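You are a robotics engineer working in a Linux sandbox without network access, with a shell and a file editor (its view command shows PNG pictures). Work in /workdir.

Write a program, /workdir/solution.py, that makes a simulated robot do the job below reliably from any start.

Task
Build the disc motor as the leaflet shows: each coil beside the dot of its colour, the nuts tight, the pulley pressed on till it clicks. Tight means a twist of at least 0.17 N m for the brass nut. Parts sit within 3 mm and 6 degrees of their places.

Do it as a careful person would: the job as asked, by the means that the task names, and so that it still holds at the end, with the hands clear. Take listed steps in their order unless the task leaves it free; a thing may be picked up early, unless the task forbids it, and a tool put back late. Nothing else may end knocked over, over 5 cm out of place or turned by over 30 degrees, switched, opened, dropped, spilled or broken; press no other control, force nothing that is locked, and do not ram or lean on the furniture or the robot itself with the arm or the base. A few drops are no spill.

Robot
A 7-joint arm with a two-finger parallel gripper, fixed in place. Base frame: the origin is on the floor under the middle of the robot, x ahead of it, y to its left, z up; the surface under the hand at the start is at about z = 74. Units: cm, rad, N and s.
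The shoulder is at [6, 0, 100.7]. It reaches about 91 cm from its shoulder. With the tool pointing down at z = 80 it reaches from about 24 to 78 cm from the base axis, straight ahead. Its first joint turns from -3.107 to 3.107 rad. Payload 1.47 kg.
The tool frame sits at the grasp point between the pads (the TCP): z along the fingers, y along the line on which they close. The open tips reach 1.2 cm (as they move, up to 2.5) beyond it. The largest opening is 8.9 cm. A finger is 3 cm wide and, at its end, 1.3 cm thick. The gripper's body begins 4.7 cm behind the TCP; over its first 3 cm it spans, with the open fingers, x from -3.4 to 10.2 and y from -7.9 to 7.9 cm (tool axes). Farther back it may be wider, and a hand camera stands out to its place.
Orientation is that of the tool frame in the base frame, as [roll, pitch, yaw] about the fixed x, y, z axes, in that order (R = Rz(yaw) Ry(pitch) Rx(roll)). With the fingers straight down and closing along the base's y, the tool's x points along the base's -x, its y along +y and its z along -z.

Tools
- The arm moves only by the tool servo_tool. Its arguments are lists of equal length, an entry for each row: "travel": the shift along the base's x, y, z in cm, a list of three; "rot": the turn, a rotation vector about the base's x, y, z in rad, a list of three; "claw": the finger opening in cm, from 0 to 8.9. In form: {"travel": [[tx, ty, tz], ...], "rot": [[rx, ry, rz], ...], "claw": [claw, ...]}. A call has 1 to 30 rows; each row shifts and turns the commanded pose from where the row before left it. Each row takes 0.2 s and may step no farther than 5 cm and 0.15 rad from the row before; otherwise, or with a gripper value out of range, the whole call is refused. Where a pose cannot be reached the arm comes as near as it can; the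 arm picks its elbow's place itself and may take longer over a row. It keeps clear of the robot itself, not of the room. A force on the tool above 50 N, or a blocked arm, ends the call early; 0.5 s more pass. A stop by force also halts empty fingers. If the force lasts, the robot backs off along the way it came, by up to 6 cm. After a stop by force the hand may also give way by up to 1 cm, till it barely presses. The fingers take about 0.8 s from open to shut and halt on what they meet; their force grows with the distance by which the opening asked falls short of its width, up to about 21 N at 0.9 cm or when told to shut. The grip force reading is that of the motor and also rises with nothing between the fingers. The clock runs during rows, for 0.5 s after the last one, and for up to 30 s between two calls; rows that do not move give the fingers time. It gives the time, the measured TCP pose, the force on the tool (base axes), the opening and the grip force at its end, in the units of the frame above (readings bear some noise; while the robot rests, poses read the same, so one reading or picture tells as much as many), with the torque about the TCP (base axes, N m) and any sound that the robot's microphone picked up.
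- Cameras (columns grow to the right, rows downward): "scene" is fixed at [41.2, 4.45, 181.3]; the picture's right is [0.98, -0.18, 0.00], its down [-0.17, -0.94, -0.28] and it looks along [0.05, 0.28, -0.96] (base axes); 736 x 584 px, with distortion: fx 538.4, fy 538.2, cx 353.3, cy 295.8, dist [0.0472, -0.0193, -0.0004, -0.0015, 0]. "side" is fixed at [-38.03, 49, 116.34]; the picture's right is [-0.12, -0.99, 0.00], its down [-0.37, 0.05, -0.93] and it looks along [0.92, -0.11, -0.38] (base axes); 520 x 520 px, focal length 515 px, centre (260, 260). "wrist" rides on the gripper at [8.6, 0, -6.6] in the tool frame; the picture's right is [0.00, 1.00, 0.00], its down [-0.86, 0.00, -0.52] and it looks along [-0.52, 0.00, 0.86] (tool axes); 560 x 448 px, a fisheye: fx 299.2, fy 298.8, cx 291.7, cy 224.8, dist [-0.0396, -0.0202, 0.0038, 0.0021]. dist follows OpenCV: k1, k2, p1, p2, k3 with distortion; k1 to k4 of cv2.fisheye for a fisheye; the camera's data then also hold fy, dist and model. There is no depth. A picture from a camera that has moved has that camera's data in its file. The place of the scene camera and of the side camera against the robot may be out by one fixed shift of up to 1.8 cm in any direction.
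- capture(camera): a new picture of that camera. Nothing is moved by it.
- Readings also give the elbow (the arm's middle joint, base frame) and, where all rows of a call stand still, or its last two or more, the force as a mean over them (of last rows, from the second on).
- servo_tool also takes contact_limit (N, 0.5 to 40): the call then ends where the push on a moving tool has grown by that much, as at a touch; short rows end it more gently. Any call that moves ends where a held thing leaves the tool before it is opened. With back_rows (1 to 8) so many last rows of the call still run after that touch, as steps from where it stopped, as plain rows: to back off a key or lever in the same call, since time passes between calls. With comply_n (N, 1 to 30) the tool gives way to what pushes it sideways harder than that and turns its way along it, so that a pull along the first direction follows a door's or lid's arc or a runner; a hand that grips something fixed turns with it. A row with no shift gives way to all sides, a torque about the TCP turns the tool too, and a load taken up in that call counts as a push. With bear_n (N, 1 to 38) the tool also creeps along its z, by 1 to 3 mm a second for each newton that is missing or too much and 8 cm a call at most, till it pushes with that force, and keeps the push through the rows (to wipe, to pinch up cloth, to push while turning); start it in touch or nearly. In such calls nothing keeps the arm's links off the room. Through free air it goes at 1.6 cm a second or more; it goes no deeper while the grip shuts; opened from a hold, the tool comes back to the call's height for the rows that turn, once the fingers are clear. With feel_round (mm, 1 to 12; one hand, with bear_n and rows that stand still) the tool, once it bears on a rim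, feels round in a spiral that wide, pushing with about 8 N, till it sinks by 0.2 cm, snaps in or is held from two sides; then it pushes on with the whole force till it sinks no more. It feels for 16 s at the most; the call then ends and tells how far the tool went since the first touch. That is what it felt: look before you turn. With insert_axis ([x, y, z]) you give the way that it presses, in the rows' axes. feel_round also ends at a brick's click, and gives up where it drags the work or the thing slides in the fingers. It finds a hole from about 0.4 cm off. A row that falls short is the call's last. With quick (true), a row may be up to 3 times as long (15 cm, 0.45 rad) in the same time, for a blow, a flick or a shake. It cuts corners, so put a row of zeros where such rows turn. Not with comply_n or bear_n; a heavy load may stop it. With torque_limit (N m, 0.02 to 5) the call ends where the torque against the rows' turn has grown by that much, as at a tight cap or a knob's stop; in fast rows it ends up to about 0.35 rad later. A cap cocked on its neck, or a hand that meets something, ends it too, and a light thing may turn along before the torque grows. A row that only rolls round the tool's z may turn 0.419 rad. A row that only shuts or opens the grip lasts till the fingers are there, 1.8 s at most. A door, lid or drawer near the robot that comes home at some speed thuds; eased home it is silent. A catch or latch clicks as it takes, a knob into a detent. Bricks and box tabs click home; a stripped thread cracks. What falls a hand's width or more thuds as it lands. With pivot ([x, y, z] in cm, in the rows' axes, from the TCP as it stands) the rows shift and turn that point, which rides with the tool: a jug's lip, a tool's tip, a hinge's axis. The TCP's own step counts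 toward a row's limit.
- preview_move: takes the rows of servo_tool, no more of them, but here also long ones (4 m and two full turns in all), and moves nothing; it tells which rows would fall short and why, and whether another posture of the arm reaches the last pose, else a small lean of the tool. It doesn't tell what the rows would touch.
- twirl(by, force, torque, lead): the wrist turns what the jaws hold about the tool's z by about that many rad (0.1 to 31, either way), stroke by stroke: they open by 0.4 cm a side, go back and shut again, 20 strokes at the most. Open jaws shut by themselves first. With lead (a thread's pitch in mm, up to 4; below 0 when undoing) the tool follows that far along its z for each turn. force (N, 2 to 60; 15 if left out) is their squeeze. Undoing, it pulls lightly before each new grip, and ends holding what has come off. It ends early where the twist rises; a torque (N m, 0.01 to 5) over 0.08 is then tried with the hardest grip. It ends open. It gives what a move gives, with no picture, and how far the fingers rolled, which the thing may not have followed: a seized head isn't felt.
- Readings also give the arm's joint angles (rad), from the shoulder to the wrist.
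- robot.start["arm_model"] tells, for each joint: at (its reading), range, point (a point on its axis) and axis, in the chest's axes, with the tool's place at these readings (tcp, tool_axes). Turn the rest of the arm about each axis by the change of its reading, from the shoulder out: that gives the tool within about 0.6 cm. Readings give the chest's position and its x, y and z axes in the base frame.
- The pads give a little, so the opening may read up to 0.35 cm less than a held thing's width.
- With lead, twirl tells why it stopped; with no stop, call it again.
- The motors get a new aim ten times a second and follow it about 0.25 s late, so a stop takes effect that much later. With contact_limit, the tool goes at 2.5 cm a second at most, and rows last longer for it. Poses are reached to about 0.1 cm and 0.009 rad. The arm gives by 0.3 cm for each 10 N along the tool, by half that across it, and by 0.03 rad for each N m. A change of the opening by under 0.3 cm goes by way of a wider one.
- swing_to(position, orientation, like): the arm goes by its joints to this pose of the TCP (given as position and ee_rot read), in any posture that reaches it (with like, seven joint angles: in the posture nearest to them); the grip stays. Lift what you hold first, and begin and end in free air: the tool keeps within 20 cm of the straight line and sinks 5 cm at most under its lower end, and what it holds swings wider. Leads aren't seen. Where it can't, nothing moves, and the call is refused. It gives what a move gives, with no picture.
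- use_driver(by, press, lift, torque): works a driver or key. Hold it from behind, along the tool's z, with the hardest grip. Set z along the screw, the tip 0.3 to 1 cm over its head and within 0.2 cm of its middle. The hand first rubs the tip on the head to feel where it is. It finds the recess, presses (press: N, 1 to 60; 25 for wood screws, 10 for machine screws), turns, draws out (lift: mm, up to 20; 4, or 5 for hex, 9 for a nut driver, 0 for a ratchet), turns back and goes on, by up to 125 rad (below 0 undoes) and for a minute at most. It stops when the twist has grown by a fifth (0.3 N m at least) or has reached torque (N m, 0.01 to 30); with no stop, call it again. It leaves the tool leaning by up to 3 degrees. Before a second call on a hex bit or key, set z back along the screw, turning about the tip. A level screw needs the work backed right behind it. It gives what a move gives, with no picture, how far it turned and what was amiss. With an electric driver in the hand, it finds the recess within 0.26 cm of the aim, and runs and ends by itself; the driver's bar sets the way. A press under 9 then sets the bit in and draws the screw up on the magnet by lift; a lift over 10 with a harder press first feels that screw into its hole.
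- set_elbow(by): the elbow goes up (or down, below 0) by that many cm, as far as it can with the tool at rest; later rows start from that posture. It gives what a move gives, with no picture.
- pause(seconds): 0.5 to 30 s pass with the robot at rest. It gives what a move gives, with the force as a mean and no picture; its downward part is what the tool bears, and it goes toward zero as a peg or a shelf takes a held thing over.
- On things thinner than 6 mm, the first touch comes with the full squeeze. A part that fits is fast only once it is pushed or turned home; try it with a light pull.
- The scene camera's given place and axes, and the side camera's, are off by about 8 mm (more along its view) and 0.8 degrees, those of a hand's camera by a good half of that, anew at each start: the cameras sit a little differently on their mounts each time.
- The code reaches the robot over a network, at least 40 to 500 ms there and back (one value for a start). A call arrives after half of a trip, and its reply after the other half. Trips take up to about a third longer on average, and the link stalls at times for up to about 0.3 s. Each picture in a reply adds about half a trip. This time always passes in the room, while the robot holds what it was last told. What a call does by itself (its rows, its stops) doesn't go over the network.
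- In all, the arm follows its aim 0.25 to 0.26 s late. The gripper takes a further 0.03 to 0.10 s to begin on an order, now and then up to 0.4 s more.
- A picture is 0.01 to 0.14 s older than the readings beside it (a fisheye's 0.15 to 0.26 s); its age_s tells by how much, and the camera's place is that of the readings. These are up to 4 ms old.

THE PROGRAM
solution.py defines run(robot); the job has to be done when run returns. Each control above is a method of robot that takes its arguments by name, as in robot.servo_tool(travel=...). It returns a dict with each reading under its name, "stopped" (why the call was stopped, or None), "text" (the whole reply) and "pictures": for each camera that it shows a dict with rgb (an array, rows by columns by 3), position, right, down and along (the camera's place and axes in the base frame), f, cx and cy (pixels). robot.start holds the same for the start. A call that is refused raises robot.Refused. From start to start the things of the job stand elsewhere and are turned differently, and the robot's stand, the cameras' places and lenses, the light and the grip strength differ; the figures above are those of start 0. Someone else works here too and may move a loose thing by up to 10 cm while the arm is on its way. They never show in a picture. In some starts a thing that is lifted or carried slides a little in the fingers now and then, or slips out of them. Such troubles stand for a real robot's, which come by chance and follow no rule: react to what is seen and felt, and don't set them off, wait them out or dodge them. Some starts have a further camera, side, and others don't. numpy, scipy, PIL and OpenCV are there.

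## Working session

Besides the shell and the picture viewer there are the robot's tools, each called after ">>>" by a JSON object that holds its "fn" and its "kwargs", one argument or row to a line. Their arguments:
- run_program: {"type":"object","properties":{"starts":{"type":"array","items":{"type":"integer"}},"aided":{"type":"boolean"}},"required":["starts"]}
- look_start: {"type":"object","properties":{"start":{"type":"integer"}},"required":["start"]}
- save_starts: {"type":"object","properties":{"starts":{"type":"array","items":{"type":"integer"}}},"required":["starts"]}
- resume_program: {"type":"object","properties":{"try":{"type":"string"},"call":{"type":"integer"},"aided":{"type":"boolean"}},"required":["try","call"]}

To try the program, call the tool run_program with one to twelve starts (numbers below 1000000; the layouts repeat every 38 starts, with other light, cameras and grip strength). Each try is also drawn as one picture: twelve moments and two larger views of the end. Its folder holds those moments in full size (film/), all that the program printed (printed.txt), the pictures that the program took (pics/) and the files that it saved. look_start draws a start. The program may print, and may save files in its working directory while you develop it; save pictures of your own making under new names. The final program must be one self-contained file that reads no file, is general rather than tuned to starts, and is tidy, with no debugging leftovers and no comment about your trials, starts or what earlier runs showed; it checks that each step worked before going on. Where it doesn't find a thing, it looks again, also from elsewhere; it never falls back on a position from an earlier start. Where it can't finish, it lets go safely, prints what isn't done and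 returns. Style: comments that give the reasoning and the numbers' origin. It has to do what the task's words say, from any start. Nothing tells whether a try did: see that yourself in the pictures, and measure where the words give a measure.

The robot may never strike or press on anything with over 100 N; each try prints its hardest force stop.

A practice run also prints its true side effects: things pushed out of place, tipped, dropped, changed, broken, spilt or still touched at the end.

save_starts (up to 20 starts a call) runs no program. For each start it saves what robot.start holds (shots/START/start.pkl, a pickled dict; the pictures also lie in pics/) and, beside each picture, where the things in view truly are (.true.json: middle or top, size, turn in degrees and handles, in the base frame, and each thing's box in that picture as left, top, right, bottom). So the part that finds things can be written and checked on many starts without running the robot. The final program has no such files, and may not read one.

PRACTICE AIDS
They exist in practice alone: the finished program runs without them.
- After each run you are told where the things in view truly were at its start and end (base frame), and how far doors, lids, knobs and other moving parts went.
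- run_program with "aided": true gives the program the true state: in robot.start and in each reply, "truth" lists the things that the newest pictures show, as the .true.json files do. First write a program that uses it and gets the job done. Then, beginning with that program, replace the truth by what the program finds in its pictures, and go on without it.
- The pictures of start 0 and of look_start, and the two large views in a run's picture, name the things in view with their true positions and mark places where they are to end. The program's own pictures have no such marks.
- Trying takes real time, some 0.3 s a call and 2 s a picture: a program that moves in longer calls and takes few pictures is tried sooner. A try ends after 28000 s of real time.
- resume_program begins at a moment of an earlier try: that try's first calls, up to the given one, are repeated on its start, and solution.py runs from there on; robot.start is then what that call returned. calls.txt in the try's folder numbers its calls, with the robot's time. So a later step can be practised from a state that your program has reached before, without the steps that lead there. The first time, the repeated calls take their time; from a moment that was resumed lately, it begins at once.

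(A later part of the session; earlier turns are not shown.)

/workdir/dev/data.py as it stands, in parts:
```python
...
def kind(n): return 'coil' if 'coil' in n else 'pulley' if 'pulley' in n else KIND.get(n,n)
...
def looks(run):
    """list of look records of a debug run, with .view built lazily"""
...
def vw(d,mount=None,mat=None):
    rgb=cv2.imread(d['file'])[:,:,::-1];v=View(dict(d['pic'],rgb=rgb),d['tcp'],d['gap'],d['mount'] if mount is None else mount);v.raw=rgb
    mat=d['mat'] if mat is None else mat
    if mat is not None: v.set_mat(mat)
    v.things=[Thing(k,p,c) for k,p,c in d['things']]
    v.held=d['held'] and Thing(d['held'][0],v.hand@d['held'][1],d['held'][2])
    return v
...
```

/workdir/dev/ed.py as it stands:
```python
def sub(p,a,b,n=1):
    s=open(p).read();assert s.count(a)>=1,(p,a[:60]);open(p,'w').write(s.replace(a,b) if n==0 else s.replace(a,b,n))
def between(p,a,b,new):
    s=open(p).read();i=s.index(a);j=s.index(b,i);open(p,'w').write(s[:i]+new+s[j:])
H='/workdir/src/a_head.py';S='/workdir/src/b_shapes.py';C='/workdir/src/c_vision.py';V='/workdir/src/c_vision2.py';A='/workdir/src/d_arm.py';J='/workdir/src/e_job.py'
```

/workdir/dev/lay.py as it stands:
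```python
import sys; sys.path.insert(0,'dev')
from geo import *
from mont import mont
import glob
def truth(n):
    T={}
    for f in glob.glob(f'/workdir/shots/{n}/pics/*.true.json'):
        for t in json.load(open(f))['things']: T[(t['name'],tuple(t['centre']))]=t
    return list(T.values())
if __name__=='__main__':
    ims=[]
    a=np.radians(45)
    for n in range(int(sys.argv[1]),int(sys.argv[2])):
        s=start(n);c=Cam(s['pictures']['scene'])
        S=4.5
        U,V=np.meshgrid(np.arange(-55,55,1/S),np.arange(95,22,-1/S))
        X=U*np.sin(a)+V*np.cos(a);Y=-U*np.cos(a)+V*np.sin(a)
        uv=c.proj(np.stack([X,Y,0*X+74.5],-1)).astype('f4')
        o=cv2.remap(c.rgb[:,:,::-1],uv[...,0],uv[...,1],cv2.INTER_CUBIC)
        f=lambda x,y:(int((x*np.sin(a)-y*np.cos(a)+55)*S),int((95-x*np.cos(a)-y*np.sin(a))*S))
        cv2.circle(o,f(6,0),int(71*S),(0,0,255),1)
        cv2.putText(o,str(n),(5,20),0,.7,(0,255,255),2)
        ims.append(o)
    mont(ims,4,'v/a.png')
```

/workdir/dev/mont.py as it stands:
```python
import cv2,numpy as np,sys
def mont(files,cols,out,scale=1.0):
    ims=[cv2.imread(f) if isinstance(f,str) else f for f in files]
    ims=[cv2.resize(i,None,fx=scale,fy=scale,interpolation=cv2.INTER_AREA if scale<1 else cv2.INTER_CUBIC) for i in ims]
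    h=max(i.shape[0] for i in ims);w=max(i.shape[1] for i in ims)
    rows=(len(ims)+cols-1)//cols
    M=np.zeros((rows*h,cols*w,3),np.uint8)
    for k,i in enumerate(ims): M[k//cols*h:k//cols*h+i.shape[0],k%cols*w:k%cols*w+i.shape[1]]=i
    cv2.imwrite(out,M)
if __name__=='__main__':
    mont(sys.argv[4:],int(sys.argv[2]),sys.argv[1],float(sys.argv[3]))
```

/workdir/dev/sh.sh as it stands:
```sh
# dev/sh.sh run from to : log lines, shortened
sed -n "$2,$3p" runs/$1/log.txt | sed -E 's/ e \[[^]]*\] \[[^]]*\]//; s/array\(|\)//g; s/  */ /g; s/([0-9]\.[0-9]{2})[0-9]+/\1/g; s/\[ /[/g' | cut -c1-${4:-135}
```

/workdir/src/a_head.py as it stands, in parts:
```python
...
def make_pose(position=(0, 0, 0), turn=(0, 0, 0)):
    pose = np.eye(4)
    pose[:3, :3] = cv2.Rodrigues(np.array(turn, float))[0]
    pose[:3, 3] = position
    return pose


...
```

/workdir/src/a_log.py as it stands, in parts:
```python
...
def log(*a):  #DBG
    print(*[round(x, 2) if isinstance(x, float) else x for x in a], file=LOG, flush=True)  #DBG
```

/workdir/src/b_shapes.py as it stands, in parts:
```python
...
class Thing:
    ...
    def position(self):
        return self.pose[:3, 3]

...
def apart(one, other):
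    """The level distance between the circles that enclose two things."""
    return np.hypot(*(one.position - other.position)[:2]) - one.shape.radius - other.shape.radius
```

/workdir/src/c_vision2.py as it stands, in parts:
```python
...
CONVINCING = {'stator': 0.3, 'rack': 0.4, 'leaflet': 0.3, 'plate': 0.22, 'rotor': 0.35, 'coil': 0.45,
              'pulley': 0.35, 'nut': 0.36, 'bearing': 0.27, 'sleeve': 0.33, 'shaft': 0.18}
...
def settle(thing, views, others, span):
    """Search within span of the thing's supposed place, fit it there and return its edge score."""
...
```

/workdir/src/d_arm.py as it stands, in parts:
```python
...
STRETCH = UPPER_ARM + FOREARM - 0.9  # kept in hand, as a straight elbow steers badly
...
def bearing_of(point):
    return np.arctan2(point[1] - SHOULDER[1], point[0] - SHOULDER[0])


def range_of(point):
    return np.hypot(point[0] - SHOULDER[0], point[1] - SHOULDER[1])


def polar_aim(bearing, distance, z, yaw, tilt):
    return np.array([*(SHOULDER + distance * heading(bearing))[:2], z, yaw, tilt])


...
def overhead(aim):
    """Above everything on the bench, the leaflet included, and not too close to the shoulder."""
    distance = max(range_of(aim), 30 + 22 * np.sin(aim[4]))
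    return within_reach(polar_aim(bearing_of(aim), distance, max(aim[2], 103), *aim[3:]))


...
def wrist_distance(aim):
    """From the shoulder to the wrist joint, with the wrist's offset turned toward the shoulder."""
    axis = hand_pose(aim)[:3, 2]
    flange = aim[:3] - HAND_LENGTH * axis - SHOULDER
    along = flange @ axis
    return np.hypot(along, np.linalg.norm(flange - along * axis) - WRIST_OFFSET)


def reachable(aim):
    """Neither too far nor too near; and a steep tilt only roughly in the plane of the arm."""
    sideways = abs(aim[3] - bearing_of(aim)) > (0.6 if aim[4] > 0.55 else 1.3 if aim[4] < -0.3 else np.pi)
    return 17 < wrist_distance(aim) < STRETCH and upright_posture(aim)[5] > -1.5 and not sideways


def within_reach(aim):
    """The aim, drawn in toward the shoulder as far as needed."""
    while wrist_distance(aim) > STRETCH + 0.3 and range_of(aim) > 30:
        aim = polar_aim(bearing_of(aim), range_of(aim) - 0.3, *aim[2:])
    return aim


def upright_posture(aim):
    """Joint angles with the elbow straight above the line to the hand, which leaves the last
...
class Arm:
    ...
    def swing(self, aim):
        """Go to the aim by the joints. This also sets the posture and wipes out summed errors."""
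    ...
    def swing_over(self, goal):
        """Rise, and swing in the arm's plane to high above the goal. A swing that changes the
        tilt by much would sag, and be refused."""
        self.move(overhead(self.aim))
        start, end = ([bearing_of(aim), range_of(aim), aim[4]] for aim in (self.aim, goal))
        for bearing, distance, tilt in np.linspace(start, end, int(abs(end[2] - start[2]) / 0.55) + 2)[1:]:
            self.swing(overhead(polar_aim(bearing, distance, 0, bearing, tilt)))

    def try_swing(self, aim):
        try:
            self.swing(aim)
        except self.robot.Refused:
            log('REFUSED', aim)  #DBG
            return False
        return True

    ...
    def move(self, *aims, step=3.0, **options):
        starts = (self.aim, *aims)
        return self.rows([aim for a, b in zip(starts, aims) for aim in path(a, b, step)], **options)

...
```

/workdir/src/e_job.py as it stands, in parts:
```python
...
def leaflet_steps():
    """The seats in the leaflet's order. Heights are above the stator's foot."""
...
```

```bash
cd /workdir && for s in 1 13 15 16 17 19 20 21 25 34; do echo "== $s"; grep -E "^stator" runs/016_start$s/log.txt | awk '{printf "%s ", substr($2,1,4)}'; echo; grep -E "^VERIFY" runs/016_start$s/log.txt | sed -E 's/VERIFY (lower |upper |bearing p)?//' | awk '{printf "%s:%s ", substr($1,1,3), substr($2,1,4)}'; echo; done; grep -h "HUNT" runs/016_start{13,15,1,19,21,25,34}/log.txt | cut -c1-260 | head -20
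```

```text
== 1
0.63 0.64 0.65 0.58 0.65 0.6 0.64 0.6 0.69 0.58 0.62 0.58 0.56 0.52 0.59 0.59 0.61 0.46 0.62 0.52 0.65 0.51 0.63 0.51 0.5 0.34 0.48 0.51 0.68 0.45 0.46 0.17 0.14 0.26 0.61 0.47 0.65 0.65 
bea:0.54 coi:0.49 coi:0.54 coi:0.51 coi:0.58 coi:0.51 coi:0.44 sha:0.48 rot:0.4 sle:0.43 sle:0.47 sle:0.51 lat:0.28 bea:0.62 nut:0.47 nut:0.5 nut:0.5 pul:0.46 
== 13
0.62 0.64 0.68 0.64 0.69 0.61 0.62 0.57 0.61 0.57 0.6 0.56 0.6 0.55 0.61 0.58 0.67 0.48 0.68 0.55 0.57 0.51 0.54 0.43 0.65 0.46 0.54 0.57 0.5 0.3 0.53 0.45 0.58 0.74 0.73 
bea:0.63 coi:0.47 coi:0.5 coi:0.52 coi:0.57 coi:0.51 coi:0.52 sha:0.38 rot:0.46 sle:0.61 sle:0.58 sle:0.5 lat:0.34 bea:0.55 nut:0.54 nut:0.52 nut:0.48 pul:0.51 
== 15
0.66 0.67 0.69 0.61 0.65 0.59 0.62 0.59 0.61 0.57 0.62 0.57 0.58 0.52 0.57 0.57 0.61 0.47 
bea:0.49 coi:0.44 coi:0.56 coi:0.43 coi:0.49 coi:0.44 coi:0.55 sha:0.45 rot:0.46 
== 16


== 17
0.64 0.64 0.67 0.61 0.66 0.61 0.67 0.62 0.68 0.58 0.63 0.58 0.59 0.54 
bea:0.38 coi:0.51 coi:0.47 coi:0.58 coi:0.57 coi:0.41 coi:0.51 
== 19
0.66 0.69 0.63 0.62 0.68 0.63 0.67 0.58 0.6 0.57 0.65 0.65 0.54 0.6 0.56 0.6 0.52 0.57 0.57 0.64 0.46 0.7 0.54 0.71 0.42 0.5 0.38 0.55 0.41 0.51 0.52 0.35 0.37 0.51 0.4 0.6 0.46 0.71 0.69 
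bea:0.5 coi:0.44 coi:0.35 coi:0.42 coi:0.26 coi:0.39 coi:0.43 sha:0.32 rot:0.36 sle:0.4 sle:0.56 sle:0.49 lat:0.19 bea:0.36 nut:0.44 nut:0.45 nut:0.46 pul:0.3 
== 20
0.64 0.63 0.7 0.61 0.67 0.61 0.61 0.61 0.53 0.63 0.58 0.61 0.54 0.61 0.59 
bea:0.49 coi:0.47 coi:0.48 coi:0.55 coi:0.54 coi:0.59 coi:0.56 sha:0.45 
== 21
0.64 0.65 0.69 0.62 0.69 0.6 0.63 0.6 0.63 0.59 0.62 0.59 0.63 0.57 0.62 0.6 0.65 0.51 0.67 0.55 0.58 0.49 0.53 0.4 0.52 0.37 0.57 0.57 0.51 0.42 0.62 0.49 0.55 0.49 0.74 0.75 
bea:0.62 coi:0.58 coi:0.53 coi:0.57 coi:0.54 coi:0.53 coi:0.54 sha:0.46 rot:0.61 sle:0.47 sle:0.61 sle:0.55 lat:0.34 bea:0.6 nut:0.53 nut:0.48 nut:0.53 pul:0.52 
== 25
0.67 0.67 0.69 0.64 0.69 0.62 0.61 0.59 0.62 0.6 0.64 0.58 0.63 0.57 0.61 0.6 0.64 0.49 0.68 0.52 0.57 0.51 0.63 0.51 0.53 0.37 0.58 0.58 0.51 0.32 0.62 0.56 0.58 0.52 0.7 0.71 
bea:0.52 coi:0.51 coi:0.45 coi:0.54 coi:0.54 coi:0.57 coi:0.53 sha:0.4 rot:0.4 sle:0.45 sle:0.58 sle:0.47 lat:0.31 bea:0.38 nut:0.49 nut:0.51 nut:0.52 pul:0.39 
== 34
0.66 0.7 0.63 0.63 0.69 0.63 0.7 0.61 0.61 0.58 0.62 0.59 0.59 0.57 0.62 0.57 0.6 0.6 0.68 0.5 0.7 0.53 0.61 0.52 0.62 0.54 0.62 0.38 0.59 0.56 0.51 0.42 0.62 0.44 0.57 0.47 0.71 0.71 
bea:0.44 coi:0.47 coi:0.45 coi:0.52 coi:0.55 coi:0.47 coi:0.55 sha:0.49 rot:0.61 sle:0.46 sle:0.6 sle:0.47 lat:0.27 bea:0.59 nut:0.49 nut:0.51 nut:0.49 pul:0.4 
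HUNT nut None [(0.31, array([32.79, 22.53, 74.96])), (0.12, array([ 69.99, -19.87,  74.96])), (-0.3, array([58.79, 61.33, 74.96]))]
HUNT motor [(0.42, array([29.94, 27.22, 76.36])), (0.27, array([34.74, 23.22, 85.56])), (0.2, array([44.34, 14.02, 83.56])), (0.12, array([ 69.99, -19.87,  74.96])), (-0.3, array([58.79, 61.33, 74.96]))]
HUNT nut None [(0.12, array([ 66.49, -16.69,  74.98])), (-0.22, array([52.49, 58.11, 74.98]))]
HUNT motor [(0.57, array([42.38, 19.75, 83.98])), (0.43, array([28.78, 19.75, 84.38])), (0.32, array([43.58, 19.35, 82.38])), (-0.22, array([52.49, 58.11, 74.98]))]
HUNT nut None [(0.09, array([ 66.49, -16.69,  74.98]))]
HUNT motor [(0.56, array([42.39, 19.7 , 83.58])), (0.44, array([28.79, 19.7 , 84.38])), (0.25, array([43.59, 19.3 , 81.98])), (0.24, array([41.59, 19.7 , 85.58])), (0.09, array([ 66.49, -16.69,  74.98]))]
HUNT nut None [(0.14, array([ 66.49, -16.29,  74.98])), (0.07, array([43.69, 16.11, 74.98])), (-0.22, array([52.49, 58.11, 74.98]))]
HUNT motor [(0.56, array([42.39, 19.67, 83.58])), (0.41, array([28.79, 19.67, 84.38])), (0.25, array([43.59, 19.27, 81.98])), (0.25, array([41.99, 19.67, 85.58])), (0.16, array([41.99, 18.07, 82.38])), (0.07, array([43.69, 16.11, 74.98])), (-0.22, array([52.49
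HUNT nut None [(0.79, array([73.27, -3.4 , 75.  ])), (0.35, array([ 76.87, -13.  ,  75.  ])), (0.29, array([ 80.07, -16.2 ,  75.  ]))]
```

```bash
cd /workdir && cat > dev/t19.py <<'E'
from data import *
import data
data.log=lambda *a:None
for run in sys.argv[1:]:
    L=looks(run);last=0;steps=leaflet_steps();k=0;out=[]
    for l in open(f'/workdir/runs/{run}/log.txt'):
        if l.startswith('look '): last=int(l.split()[1])
        if l.startswith('VERIFY'):
            v=vw(L[last]);th=v.things;st=th[0]
            done=len([t for t in th[1:] if apart(t,st)<-5 and t.kind not in('rack','leaflet') and t.position[2]>st.position[2]+1.5])
            seat=steps[done];part=Thing(seat.kind,st.pose@make_pose([*seat.place,seat.height]))
            seen=Thing(part.kind,part.pose);s=settle(seen,[v],th,.4);o=np.linalg.norm(seen.position-part.position)
            # the same test one look earlier / at an empty seat of that kind
            out.append(f"{seat.kind[:3]}:{s:.2f}/{o:.2f}"+'!'*bool(s<CONVINCING[seat.kind] or o>.35))
    print(run[-2:],' '.join(out))
E
cd dev && python3 t19.py 016_start{1,13,15,17,19,20,21,25,34}; cd ..; grep -n -B12 -A3 "TROUBLE the stator" runs/016_start1/log.txt | cut -c1-170 | head -60
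```

```text
t1 bea:0.63/0.06 coi:0.59/0.06 coi:0.58/0.06 coi:0.64/0.04 coi:0.61/0.05 coi:0.55/0.06 coi:0.60/0.05 sha:0.50/0.04 rot:0.50/0.04 sle:0.44/0.04 sle:0.00/0.57! sle:0.00/0.57! sle:0.20/0.45! sle:0.27/0.02! sle:0.48/0.09 sle:-0.01/0.57! sle:0.54/0.04 sle:0.25/0.40!
13 bea:0.63/0.02 coi:0.59/0.05 coi:0.54/0.04 coi:0.62/0.07 coi:0.61/0.04 coi:0.62/0.08 coi:0.62/0.05 sha:0.50/0.08 rot:0.60/0.06 sle:0.63/0.03 sle:0.61/0.02 sle:0.64/0.04 sle:0.25/0.16! sle:0.00/0.57! sle:0.00/0.57! sle:0.31/0.09! sle:0.53/0.07 sle:0.17/0.50!
15 bea:0.64/0.07 coi:0.56/0.09 coi:0.63/0.04 coi:0.58/0.05 coi:0.59/0.06 coi:0.58/0.07 coi:0.59/0.04 sha:0.52/0.07 rot:0.57/0.06
17 bea:0.61/0.05 coi:0.58/0.07 coi:0.53/0.06 coi:0.63/0.03 coi:0.61/0.04 coi:0.57/0.08 coi:0.60/0.09
19 bea:0.62/0.08 coi:0.56/0.06 coi:0.54/0.12 coi:0.62/0.09 coi:0.57/0.08 coi:0.58/0.11 coi:0.60/0.05 sha:0.49/0.07 rot:0.60/0.07 sle:0.57/0.07 sle:0.00/0.57! sle:0.60/0.04 sle:0.22/0.04! sle:0.27/0.64! sle:0.51/0.06 sle:0.43/0.05 sle:0.44/0.37! sle:0.00/0.57!
20 bea:0.56/0.04 coi:0.57/0.06 coi:0.64/0.06 coi:0.61/0.08 coi:0.59/0.07 coi:0.59/0.02 coi:0.62/0.07 sha:0.50/0.09
21 bea:0.66/0.01 coi:0.59/0.05 coi:0.56/0.05 coi:0.63/0.03 coi:0.59/0.04 coi:0.61/0.06 coi:0.59/0.05 sha:0.45/0.02 rot:0.62/0.02 sle:0.47/0.03 sle:0.63/0.04 sle:0.65/0.06 sle:0.26/0.13! sle:0.00/0.57! sle:0.16/0.72! sle:0.27/0.06! sle:0.57/0.06 sle:0.20/0.70!
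25 bea:0.65/0.03 coi:0.58/0.05 coi:0.55/0.06 coi:0.62/0.04 coi:0.59/0.06 coi:0.59/0.03 coi:0.61/0.08 sha:0.48/0.09 rot:0.63/0.13 sle:0.51/0.04 sle:0.53/0.07 sle:0.00/0.57! sle:0.27/0.07! sle:0.00/0.57! sle:0.12/0.63! sle:0.00/0.57! sle:0.41/0.05 sle:0.46/0.73!
34 bea:0.61/0.07 coi:0.60/0.07 coi:0.52/0.07 coi:0.61/0.04 coi:0.61/0.07 coi:0.61/0.08 coi:0.62/0.04 sha:0.51/0.03 rot:0.65/0.03 sle:0.53/0.06 sle:0.61/0.03 sle:0.00/0.57! sle:0.29/0.11! sle:0.00/0.57! sle:0.16/0.76! sle:0.55/0.03 sle:0.31/0.03! sle:0.34/0.72!
915-    1013.3 [42.43 19.68 85.09] e [-0.02 -0.02 -0.07] [ 0.7 -0.4  0.3] F [0.2 0.2 0.6] g 2.47 q [ 0.23  0.01  0.72 -2.71]  
916-    1016.8 [42.41 19.69 85.  ] e [-0.04 -0.01 -0.08] [ 0.9  0.  -0. ] F [0.6 2.1 0. ] g 2.47 q [0.24 0.02 0.72 2.68]  
917-    1017.8 [42.39 19.66 84.99] e [-0.06 -0.04 -0.09] [ 0.9  0.  -0. ] F [0.1 0.2 0.3] g 3.4 q [0.24 0.02 0.72 2.68]  
918-    1021.0 [42.49 19.7  85.  ] e [ 0.04  0.   -0.08] [ 0.7 -0.4  0.4] F [-0.5 -0.5  0. ] g 3.4 q [ 0.23  0.01  0.71 -2.71]  
919-    1022.0 [42.48 19.67 84.99] e [ 0.03 -0.03 -0.09] [ 0.5 -0.4  0.1] F [-0.9  0.6 -0.4] g 2.51 q [ 0.23  0.    0.71 -2.71]  
920-    1023.1 [42.46 19.67 84.98] e [ 0.01 -0.03 -0.01] [   0.5   -0.2 -102. ] F [-0.7  0.5  0.8] g 2.51 q [ 0.24 -0.    0.72 -2.56] stopped in row 3: the torque grew by
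921-    1035.3 [42.38 19.68 84.95] e [-0.08  0.01 -0.03] [  0.7   0.4 -56.8] F [ 0.1 -0.1 -0.2] g 3.76 q [ 0.24 -0.    0.72 -2.  ] the twist at the wrist rose to the torq
922-    1036.2 [42.38 19.68 84.95] e [0. 0. 0.] [ 0.4 -0.3  0. ] F [-0.1  1.1  0.1] g 3.76 q [ 0.24 -0.    0.72 -2.  ]  
923-    1037.4 [42.3  19.73 88.07] e [-0.08  0.05  0.12] [ 0.4 -0.3  0. ] F [-0.3 -0.5 -0.1] g 3.76 q [ 0.24  0.02  0.81 -2.01]  
924-    1038.5 [42.29 19.73 88.02] e [-0.09  0.05  0.07] [ 0.4 -0.3  0. ] F [ 1.  -0.4 -0.3] g 3.76 q [ 0.24  0.02  0.81 -2.01]  
925-look 121
926-stator 0.17 [-0.03  1.03  0.  ] -0.41
927:TROUBLE the stator is not where it was at 1038.5
928-    1040.8 [ 42.25  19.73 103.03] e [-0.13  0.05  0.03] [ 0.4 -0.3 -0.2] F [0.5 0.1 0.9] g 3.76 q [ 0.21  0.05  1.26 -2.04]  
929-    1043.9 [ 42.35  19.7  102.99] e [-0.03  0.02 -0.01] [-0.  -0.3  0. ] F [-0.5 -0.3 -0.6] g 3.76 q [ 0.06  0.01  1.27 -0.01]  
930-    1045.3 [ 42.34  19.7  102.98] e [-0.04  0.02 -0.02] [-0.1 -0.1  0. ] F [ 0.3  0.2 -0.2] g 8.89 q [ 0.06  0.01  1.27 -0.01]  
--
1161-    1357.5 [42.33 19.56 85.01] e [-0.02  0.09 -0.07] [-0.2  0.5  0. ] F [-1.2 -0.6 -0.4] g 3.89 q [-0.03  0.    0.74 -2.7 ]  
1162-    1358.5 [42.34 19.48 85.15] e [-0.01  0.01  0.07] [-0.6 -0.1 -0.2] F [-2.  -2.6  2.1] g 2.46 q [-0.03 -0.01  0.74 -2.69]  
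1163-    1359.6 [42.34 19.48 85.15] e [-0.01  0.01  0.07] [-0.6 -0.  -0.2] F [-1.7 -2.5  2.9] g 2.46 q [-0.03 -0.01  0.74 -2.69]  
1164-look 167
1165-gripped 0.44 [ 0.02 -0.01  0.  ] in hand [-0.03 -0.01  3.45]
1166-    1361.1 [42.32 19.47 85.1 ] e [-0.03 -0.    0.1 ] [  -0.1   -0.3 -113.1] F [-3.1  0.   0.7] g 2.46 q [-0.02 -0.    0.73 -2.45] stopped in row 3: the torque grew b
1167-    1373.3 [42.34 19.49 85.1 ] e [0.02 0.02 0.  ] [ -0.1   0.  -45.2] F [ 0.4 -0.6 -0.6] g 3.79 q [-0.01 -0.    0.73 -2.  ] the twist at the wrist rose to the torque
1168-    1374.1 [42.34 19.48 85.1 ] e [ 0.   -0.01  0.  ] [-0.1 -0.  -0. ] F [-0.2 -0.3  0.3] g 3.79 q [-0.01 -0.    0.73 -2.  ]  
1169-    1375.3 [42.28 19.54 88.11] e [-0.06  0.05  0.06] [-0.1 -0.  -0. ] F [ 0.3 -0.3  0.4] g 3.79 q [-0.   -0.    0.82 -1.99]  
1170-    1376.5 [42.28 19.55 88.07] e [-0.06  0.06  0.02] [-0.  0. -0.] F [-0.1  0.1 -0.7] g 3.79 q [-0.   -0.    0.82 -1.99]  
1171-look 168
1172-stator 0.14 [-0.05  1.13  0.  ] -0.5
1173:TROUBLE the stator is not where it was at 1376.5
1174-    1378.6 [ 42.21  19.57 102.89] e [-0.13  0.08 -0.11] [-0.  0. -0.] F [0.7 0.1 0. ] g 3.79 q [ 0.   -0.    1.27 -1.99]  
1175-    1381.6 [ 42.39  19.52 103.01] e [0.05 0.03 0.01] [-0.   0.3 -0. ] F [ 0.1 -0.6  0.1] g 3.79 q [ 0.05  0.01  1.27 -0.01]  
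1176-    1383.1 [ 42.39  19.52 103.01] e [0.05 0.03 0.01] [-0.   0.3 -0. ] F [0.1 0.3 0.1] g 8.9 q [ 0.05  0.01  1.27 -0.01]  
```

```bash
cd /workdir/dev && python3 - <<'E'
from ed import *
sub('/workdir/dev/t19.py',"done=len([t for t in th[1:] if apart(t,st)<-5 and t.kind not in('rack','leaflet') and t.position[2]>st.position[2]+1.5])","done=[t.kind in('rack','leaflet') for t in th].index(True)-1")
E
python3 t19.py 016_start{1,13,19,21,25,34} | sed -E 's/bea:.*rot:[^ ]* //'
```

```text
t1 sle:0.44/0.04 sle:0.50/0.03 sle:0.62/0.02 pla:0.40/0.12 bea:0.66/0.03 nut:0.52/0.11 nut:0.52/0.08 nut:0.53/0.02 pul:0.56/0.06
13 sle:0.63/0.03 sle:0.58/0.02 sle:0.60/0.06 pla:0.41/0.04 bea:0.71/0.09 nut:0.55/0.01 nut:0.52/0.03 nut:0.56/0.05 pul:0.56/0.06
19 sle:0.57/0.07 sle:0.61/0.03 sle:0.61/0.04 pla:0.38/0.10 bea:0.67/0.12 nut:0.54/0.02 nut:0.52/0.02 nut:0.52/0.43! pul:0.55/0.14
21 sle:0.47/0.03 sle:0.62/0.04 sle:0.56/0.05 pla:0.42/0.07 bea:0.67/0.04 nut:0.55/0.03 nut:0.50/0.02 nut:0.55/0.02 pul:0.58/0.06
25 sle:0.51/0.04 sle:0.61/0.06 sle:0.55/0.10 pla:0.45/0.10 bea:0.67/0.14 nut:0.57/0.05 nut:0.53/0.02 nut:0.55/0.05 pul:0.57/0.18
34 sle:0.53/0.06 sle:0.61/0.05 sle:0.49/0.07 pla:0.44/0.15 bea:0.69/0.09 nut:0.54/0.04 nut:0.56/0.03 nut:0.54/0.05 pul:0.56/0.07
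```

```bash
cd /workdir && grep -E "^(SEAT|stator|VERIFY|lowered|felt|TROUBLE|held)" runs/016_start19/log.txt | tail -32 | cut -c1-150; n=$(grep -n "^SEAT nut" runs/016_start19/log.txt | tail -1 | cut -d: -f1); bash dev/sh.sh 016_start19 $((n+22)) $((n+68)) 150
```

```text
lowered 0.35
stator 0.52 [-0.01  0.02  0.  ] -0.26
VERIFY upper bearing 0.36 0.68 [ 0.04  0.01 -0.09] [1.31 0.45]
SEAT nut None
held nut 0.47 0.47 0.47 [ 0.    0.   -0.01] [-0.   -0.32 -0.  ]
stator 0.35 [ 0.02 -0.01  0.  ] 0.35
lowered -0.01
stator 0.37 [-0.02  0.03  0.  ] -0.06
VERIFY nut 0.44 0.54 [ 0.03 -0.07  0.03] [-0.05  0.02]
SEAT nut None
held nut 0.48 0.48 0.48 [ 0.02 -0.01 -0.02] [ 0.   -0.19 -0.  ]
stator 0.51 [ 0.06 -0.    0.  ] 0.12
lowered -0.01
stator 0.4 [0.01 0.02 0.  ] -0.07
VERIFY nut 0.45 0.52 [-0.04 -0.07  0.02] [0.1  1.83]
SEAT nut None
TROUBLE the nut slipped out of the fingers at 868.0
SEAT nut None
held nut 0.26 0.41 0.41 [-0.06  0.   -0.02] [-0.   -0.19 -0.  ]
held nut 0.47 0.54 0.54 [ 0.05 -0.01 -0.09] [-0.   -2.66  0.  ]
held nut 0.46 0.46 0.46 [-0.01 -0.    0.01] [-0.    0.04  0.  ]
stator 0.6 [0.05 0.02 0.  ] -0.01
lowered 0.58
felt -0.16
stator 0.46 [-0.13 -0.21  0.  ] -1.91
VERIFY nut 0.46 0.54 [-0.07 -0.01  0.07] [ 0.49 -0.41]
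SEAT pulley None
held pulley 0.07 0.17 0.42 [-0.12  0.08  0.88] [-0.    0.04  0.  ]
stator 0.71 [-0.04 -0.06  0.  ] -0.05
lowered -0.08
stator 0.69 [-0.    0.01  0.  ] 0.08
VERIFY pulley 0.3 0.51 [0.16 0.08 0.02] [-2.68 -2.89]
 988.5 [68.02 -1.6 102.99] F [0. 0.6 -0.6] g 2.46 q [0.01 -0. 0.32 0. ] 
 990.3 [68.93 -0.48 103.02] F [-0.3 0.1 -0.2] g 2.46 q [-0.03 -0.01 -0.44 0.01] 
 994.0 [68.93 -0.54 78.42] F [-0.6 0. 0.2] g 2.46 q [-0.02 -0. -1. 0.02] 
 995.2 [68.93 -0.55 78.44] F [-0.9 0.1 -0.6] g 2.46 q [-0.02 -0. -1. 0.02] 
look 107
held nut 0.47 0.54 0.54 [0.05 -0.01 -0.09] [-0. -2.66 0. ]
 998.6 [69.02 -0.54 76.89] F [0. -0.4 0.9] g 2.46 q [-0.02 0. -1.02 0.02] stopped in row 11: the force on the tool changed by as much as was asked; th
 999.6 [68.94 -0.62 76.91] F [0.6 0.2 0.3] g 3.46 q [-0.02 -0. -1.02 0.02] 
 1001.3 [68.9 -0.56 80.77] F [-0.3 -0.5 0. ] g 3.46 q [-0.02 -0. -0.96 0.02] 
 1002.5 [68.81 -0.49 84.74] F [-0.2 -0.2 -0.3] g 3.46 q [-0.02 -0. -0.89 0.02] 
 1003.8 [68.93 -0.53 84.78] F [-0.7 0.3 -0.3] g 8.87 q [-0.02 -0. -0.89 0.02] 
travel [70.11 -0.55 85.57 -2.01 0. ]
 1005.1 [68.93 -0.53 84.78] F [0.3 0.3 -0.3] g 8.87 q [-0.02 -0. -0.89 0.02] 
 1007.4 [68.81 -0.56 103.15] F [0.1 -0.3 0.7] g 8.87 q [-0.03 -0. -0.43 0.01] 
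 1009.0 [69.37 -0.53 103.02] F [0.3 0.1 -0.5] g 8.87 q [0.01 0.01 0.22 -0.01] 
 1010.6 [69.77 -0.55 103.02] F [-0.4 0.9 0.5] g 8.87 q [0.01 0. 0.85 0. ] 
 1012.2 [70.16 -0.53 102.95] F [0.3 -0.1 0.7] g 8.87 q [0.01 -0. 1.54 0. ] 
 1018.0 [70.17 -0.5 85.45] F [0.2 -0.1 0.4] g 8.87 q [-0.35 0.27 1.09 1.85] 
 1019.1 [70.18 -0.51 85.45] F [0.6 0.7 0.2] g 8.87 q [-0.35 0.27 1.09 1.85] 
look 108
travel [70.11 -0.55 85.57 -0.01 0. ]
 1023.6 [70.14 -0.61 85.48] F [-0.9 -0.6 0. ] g 8.87 q [0.01 -0.01 1.07 0. ] 
 1024.5 [70.14 -0.48 85.52] F [-0.6 -0.9 -0.7] g 8.87 q [0.01 -0.01 1.07 0.01] 
 1025.7 [70.14 -0.49 85.52] F [-0.2 -1.1 -0.3] g 8.87 q [0.01 -0.01 1.07 0.01] 
look 109
travel [65.07 -0.51 84.28 -0.01 0.5 ]
 1028.2 [65.07 -0.7 84.22] F [1. -0.8 -0.4] g 8.87 q [0.01 -0.01 0.08 0.01] 
 1029.1 [65.08 -0.51 84.23] F [0.7 0.1 0.8] g 8.87 q [0.01 -0.01 0.09 0.01] 
 1030.3 [65.08 -0.49 84.24] F [-0.8 -0.3 0.6] g 8.87 q [0.01 -0.01 0.09 0.01] 
look 110
travel [70.11 -0.55 85.57 1.99 0. ]
 1035.0 [70.18 -0.45 85.68] F [0.8 0.8 -0.2] g 8.87 q [0.52 -0.39 1.12 -1.79] 
 1036.6 [70.15 -0.56 85.62] F [0.4 0.3 -0.8] g 8.87 q [0.04 -0.03 1.06 -1.98] 
 1037.8 [70.13 -0.53 85.55] F [-0.8 0.1 -0.7] g 8.87 q [0.04 -0.03 1.06 -1.98] 
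look 111
recentre 0.37 [-0.2 0.2 0.14]
locate nut [69.91 -0.35 75.2 ] rest [(0.64, 140, 0.71, 0, (0.64, 140, 0.71, 0, (0.13, -27, 0.66, 90, (0.13, -27, 0.64, 87] [69.75 -0.55 74.99] [0. 0.0
EXAMINED nut 0.65 0.71 [69.75 -0.54 75. ] lean 0.0
plan nut [3.66, 5.0, [69.75, -0.54, 77.39, -0.01, 0. ], 2.5, 3.9]
PICK nut None [69.75 -0.54 74. ]
travel [69.75 -0.54 80.28 -0.01 0. ]
 1047.4 [69.75 -0.57 80.25] F [-0.5 -1.1 -0.7] g 4.87 q [-0.32 0.28 0.97 -0.16] 
 1048.7 [69.73 -0.56 80.29] F [0.2 -0.6 0.2] g 4.87 q [-0.03 0.02 0.95 -0.01] 
 1049.7 [69.72 -0.55 80.26] F [0.7 1. -0.1] g 3.88 q [-0.03 0.02 0.95 -0.01] 
 1050.9 [69.72 -0.55 80.27] F [0.1 -1. 0.8] g 3.88 q [-0.03 0.02 0.95 -0.01] 
look 112
hover nut 0.54 0.53 [-0.01 -0.02 0. ]
```

```bash
cd /workdir/dev && python3 - <<'E'
from ed import *
# --- arm
sub(A,'''    """Neither too far nor too near; and a steep tilt only roughly in the plane of the arm."""
    sideways = abs(aim[3] - bearing_of(aim)) > (0.6 if aim[4] > 0.55 else 1.3 if aim[4] < -0.3 else np.pi)
    return 17 < wrist_distance(aim) < STRETCH and upright_posture(aim)[5] > -1.5 and not sideways
''','''    """Not too far, too near or by the robot's body; a steep tilt only roughly in the arm's plane."""
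    sideways = abs(aim[3] - bearing_of(aim)) > (0.6 if aim[4] > 0.55 else 1.3 if aim[4] < -0.3 else np.pi)
    return (17 < wrist_distance(aim) < STRETCH + 0.3 and abs(bearing_of(aim)) < 2.15
            and upright_posture(aim)[5] > -1.5 and not sideways)
''')
sub(A,"while wrist_distance(aim) > STRETCH + 0.3 and range_of(aim) > 30:","while wrist_distance(aim) > STRETCH + 0.3 and range_of(aim) > 30:")
sub(A,'''            self.swing(overhead(polar_aim(bearing, distance, 0, bearing, tilt)))
''','''            aim = overhead(polar_aim(bearing, distance, 0, bearing, tilt))
            if not self.try_swing(aim):
                self.move(aim)
''')
E
grep -n "STRETCH" ../src/*.py
```

```text
../src/d_arm.py:10:STRETCH = UPPER_ARM + FOREARM - 0.9  # kept in hand, as a straight elbow steers badly
../src/d_arm.py:76:    return (17 < wrist_distance(aim) < STRETCH + 0.3 and abs(bearing_of(aim)) < 2.15
../src/d_arm.py:82:    while wrist_distance(aim) > STRETCH + 0.3 and range_of(aim) > 30:
../src/d_arm.py:94:    span = np.clip(np.hypot(out, up), 10, STRETCH)
```

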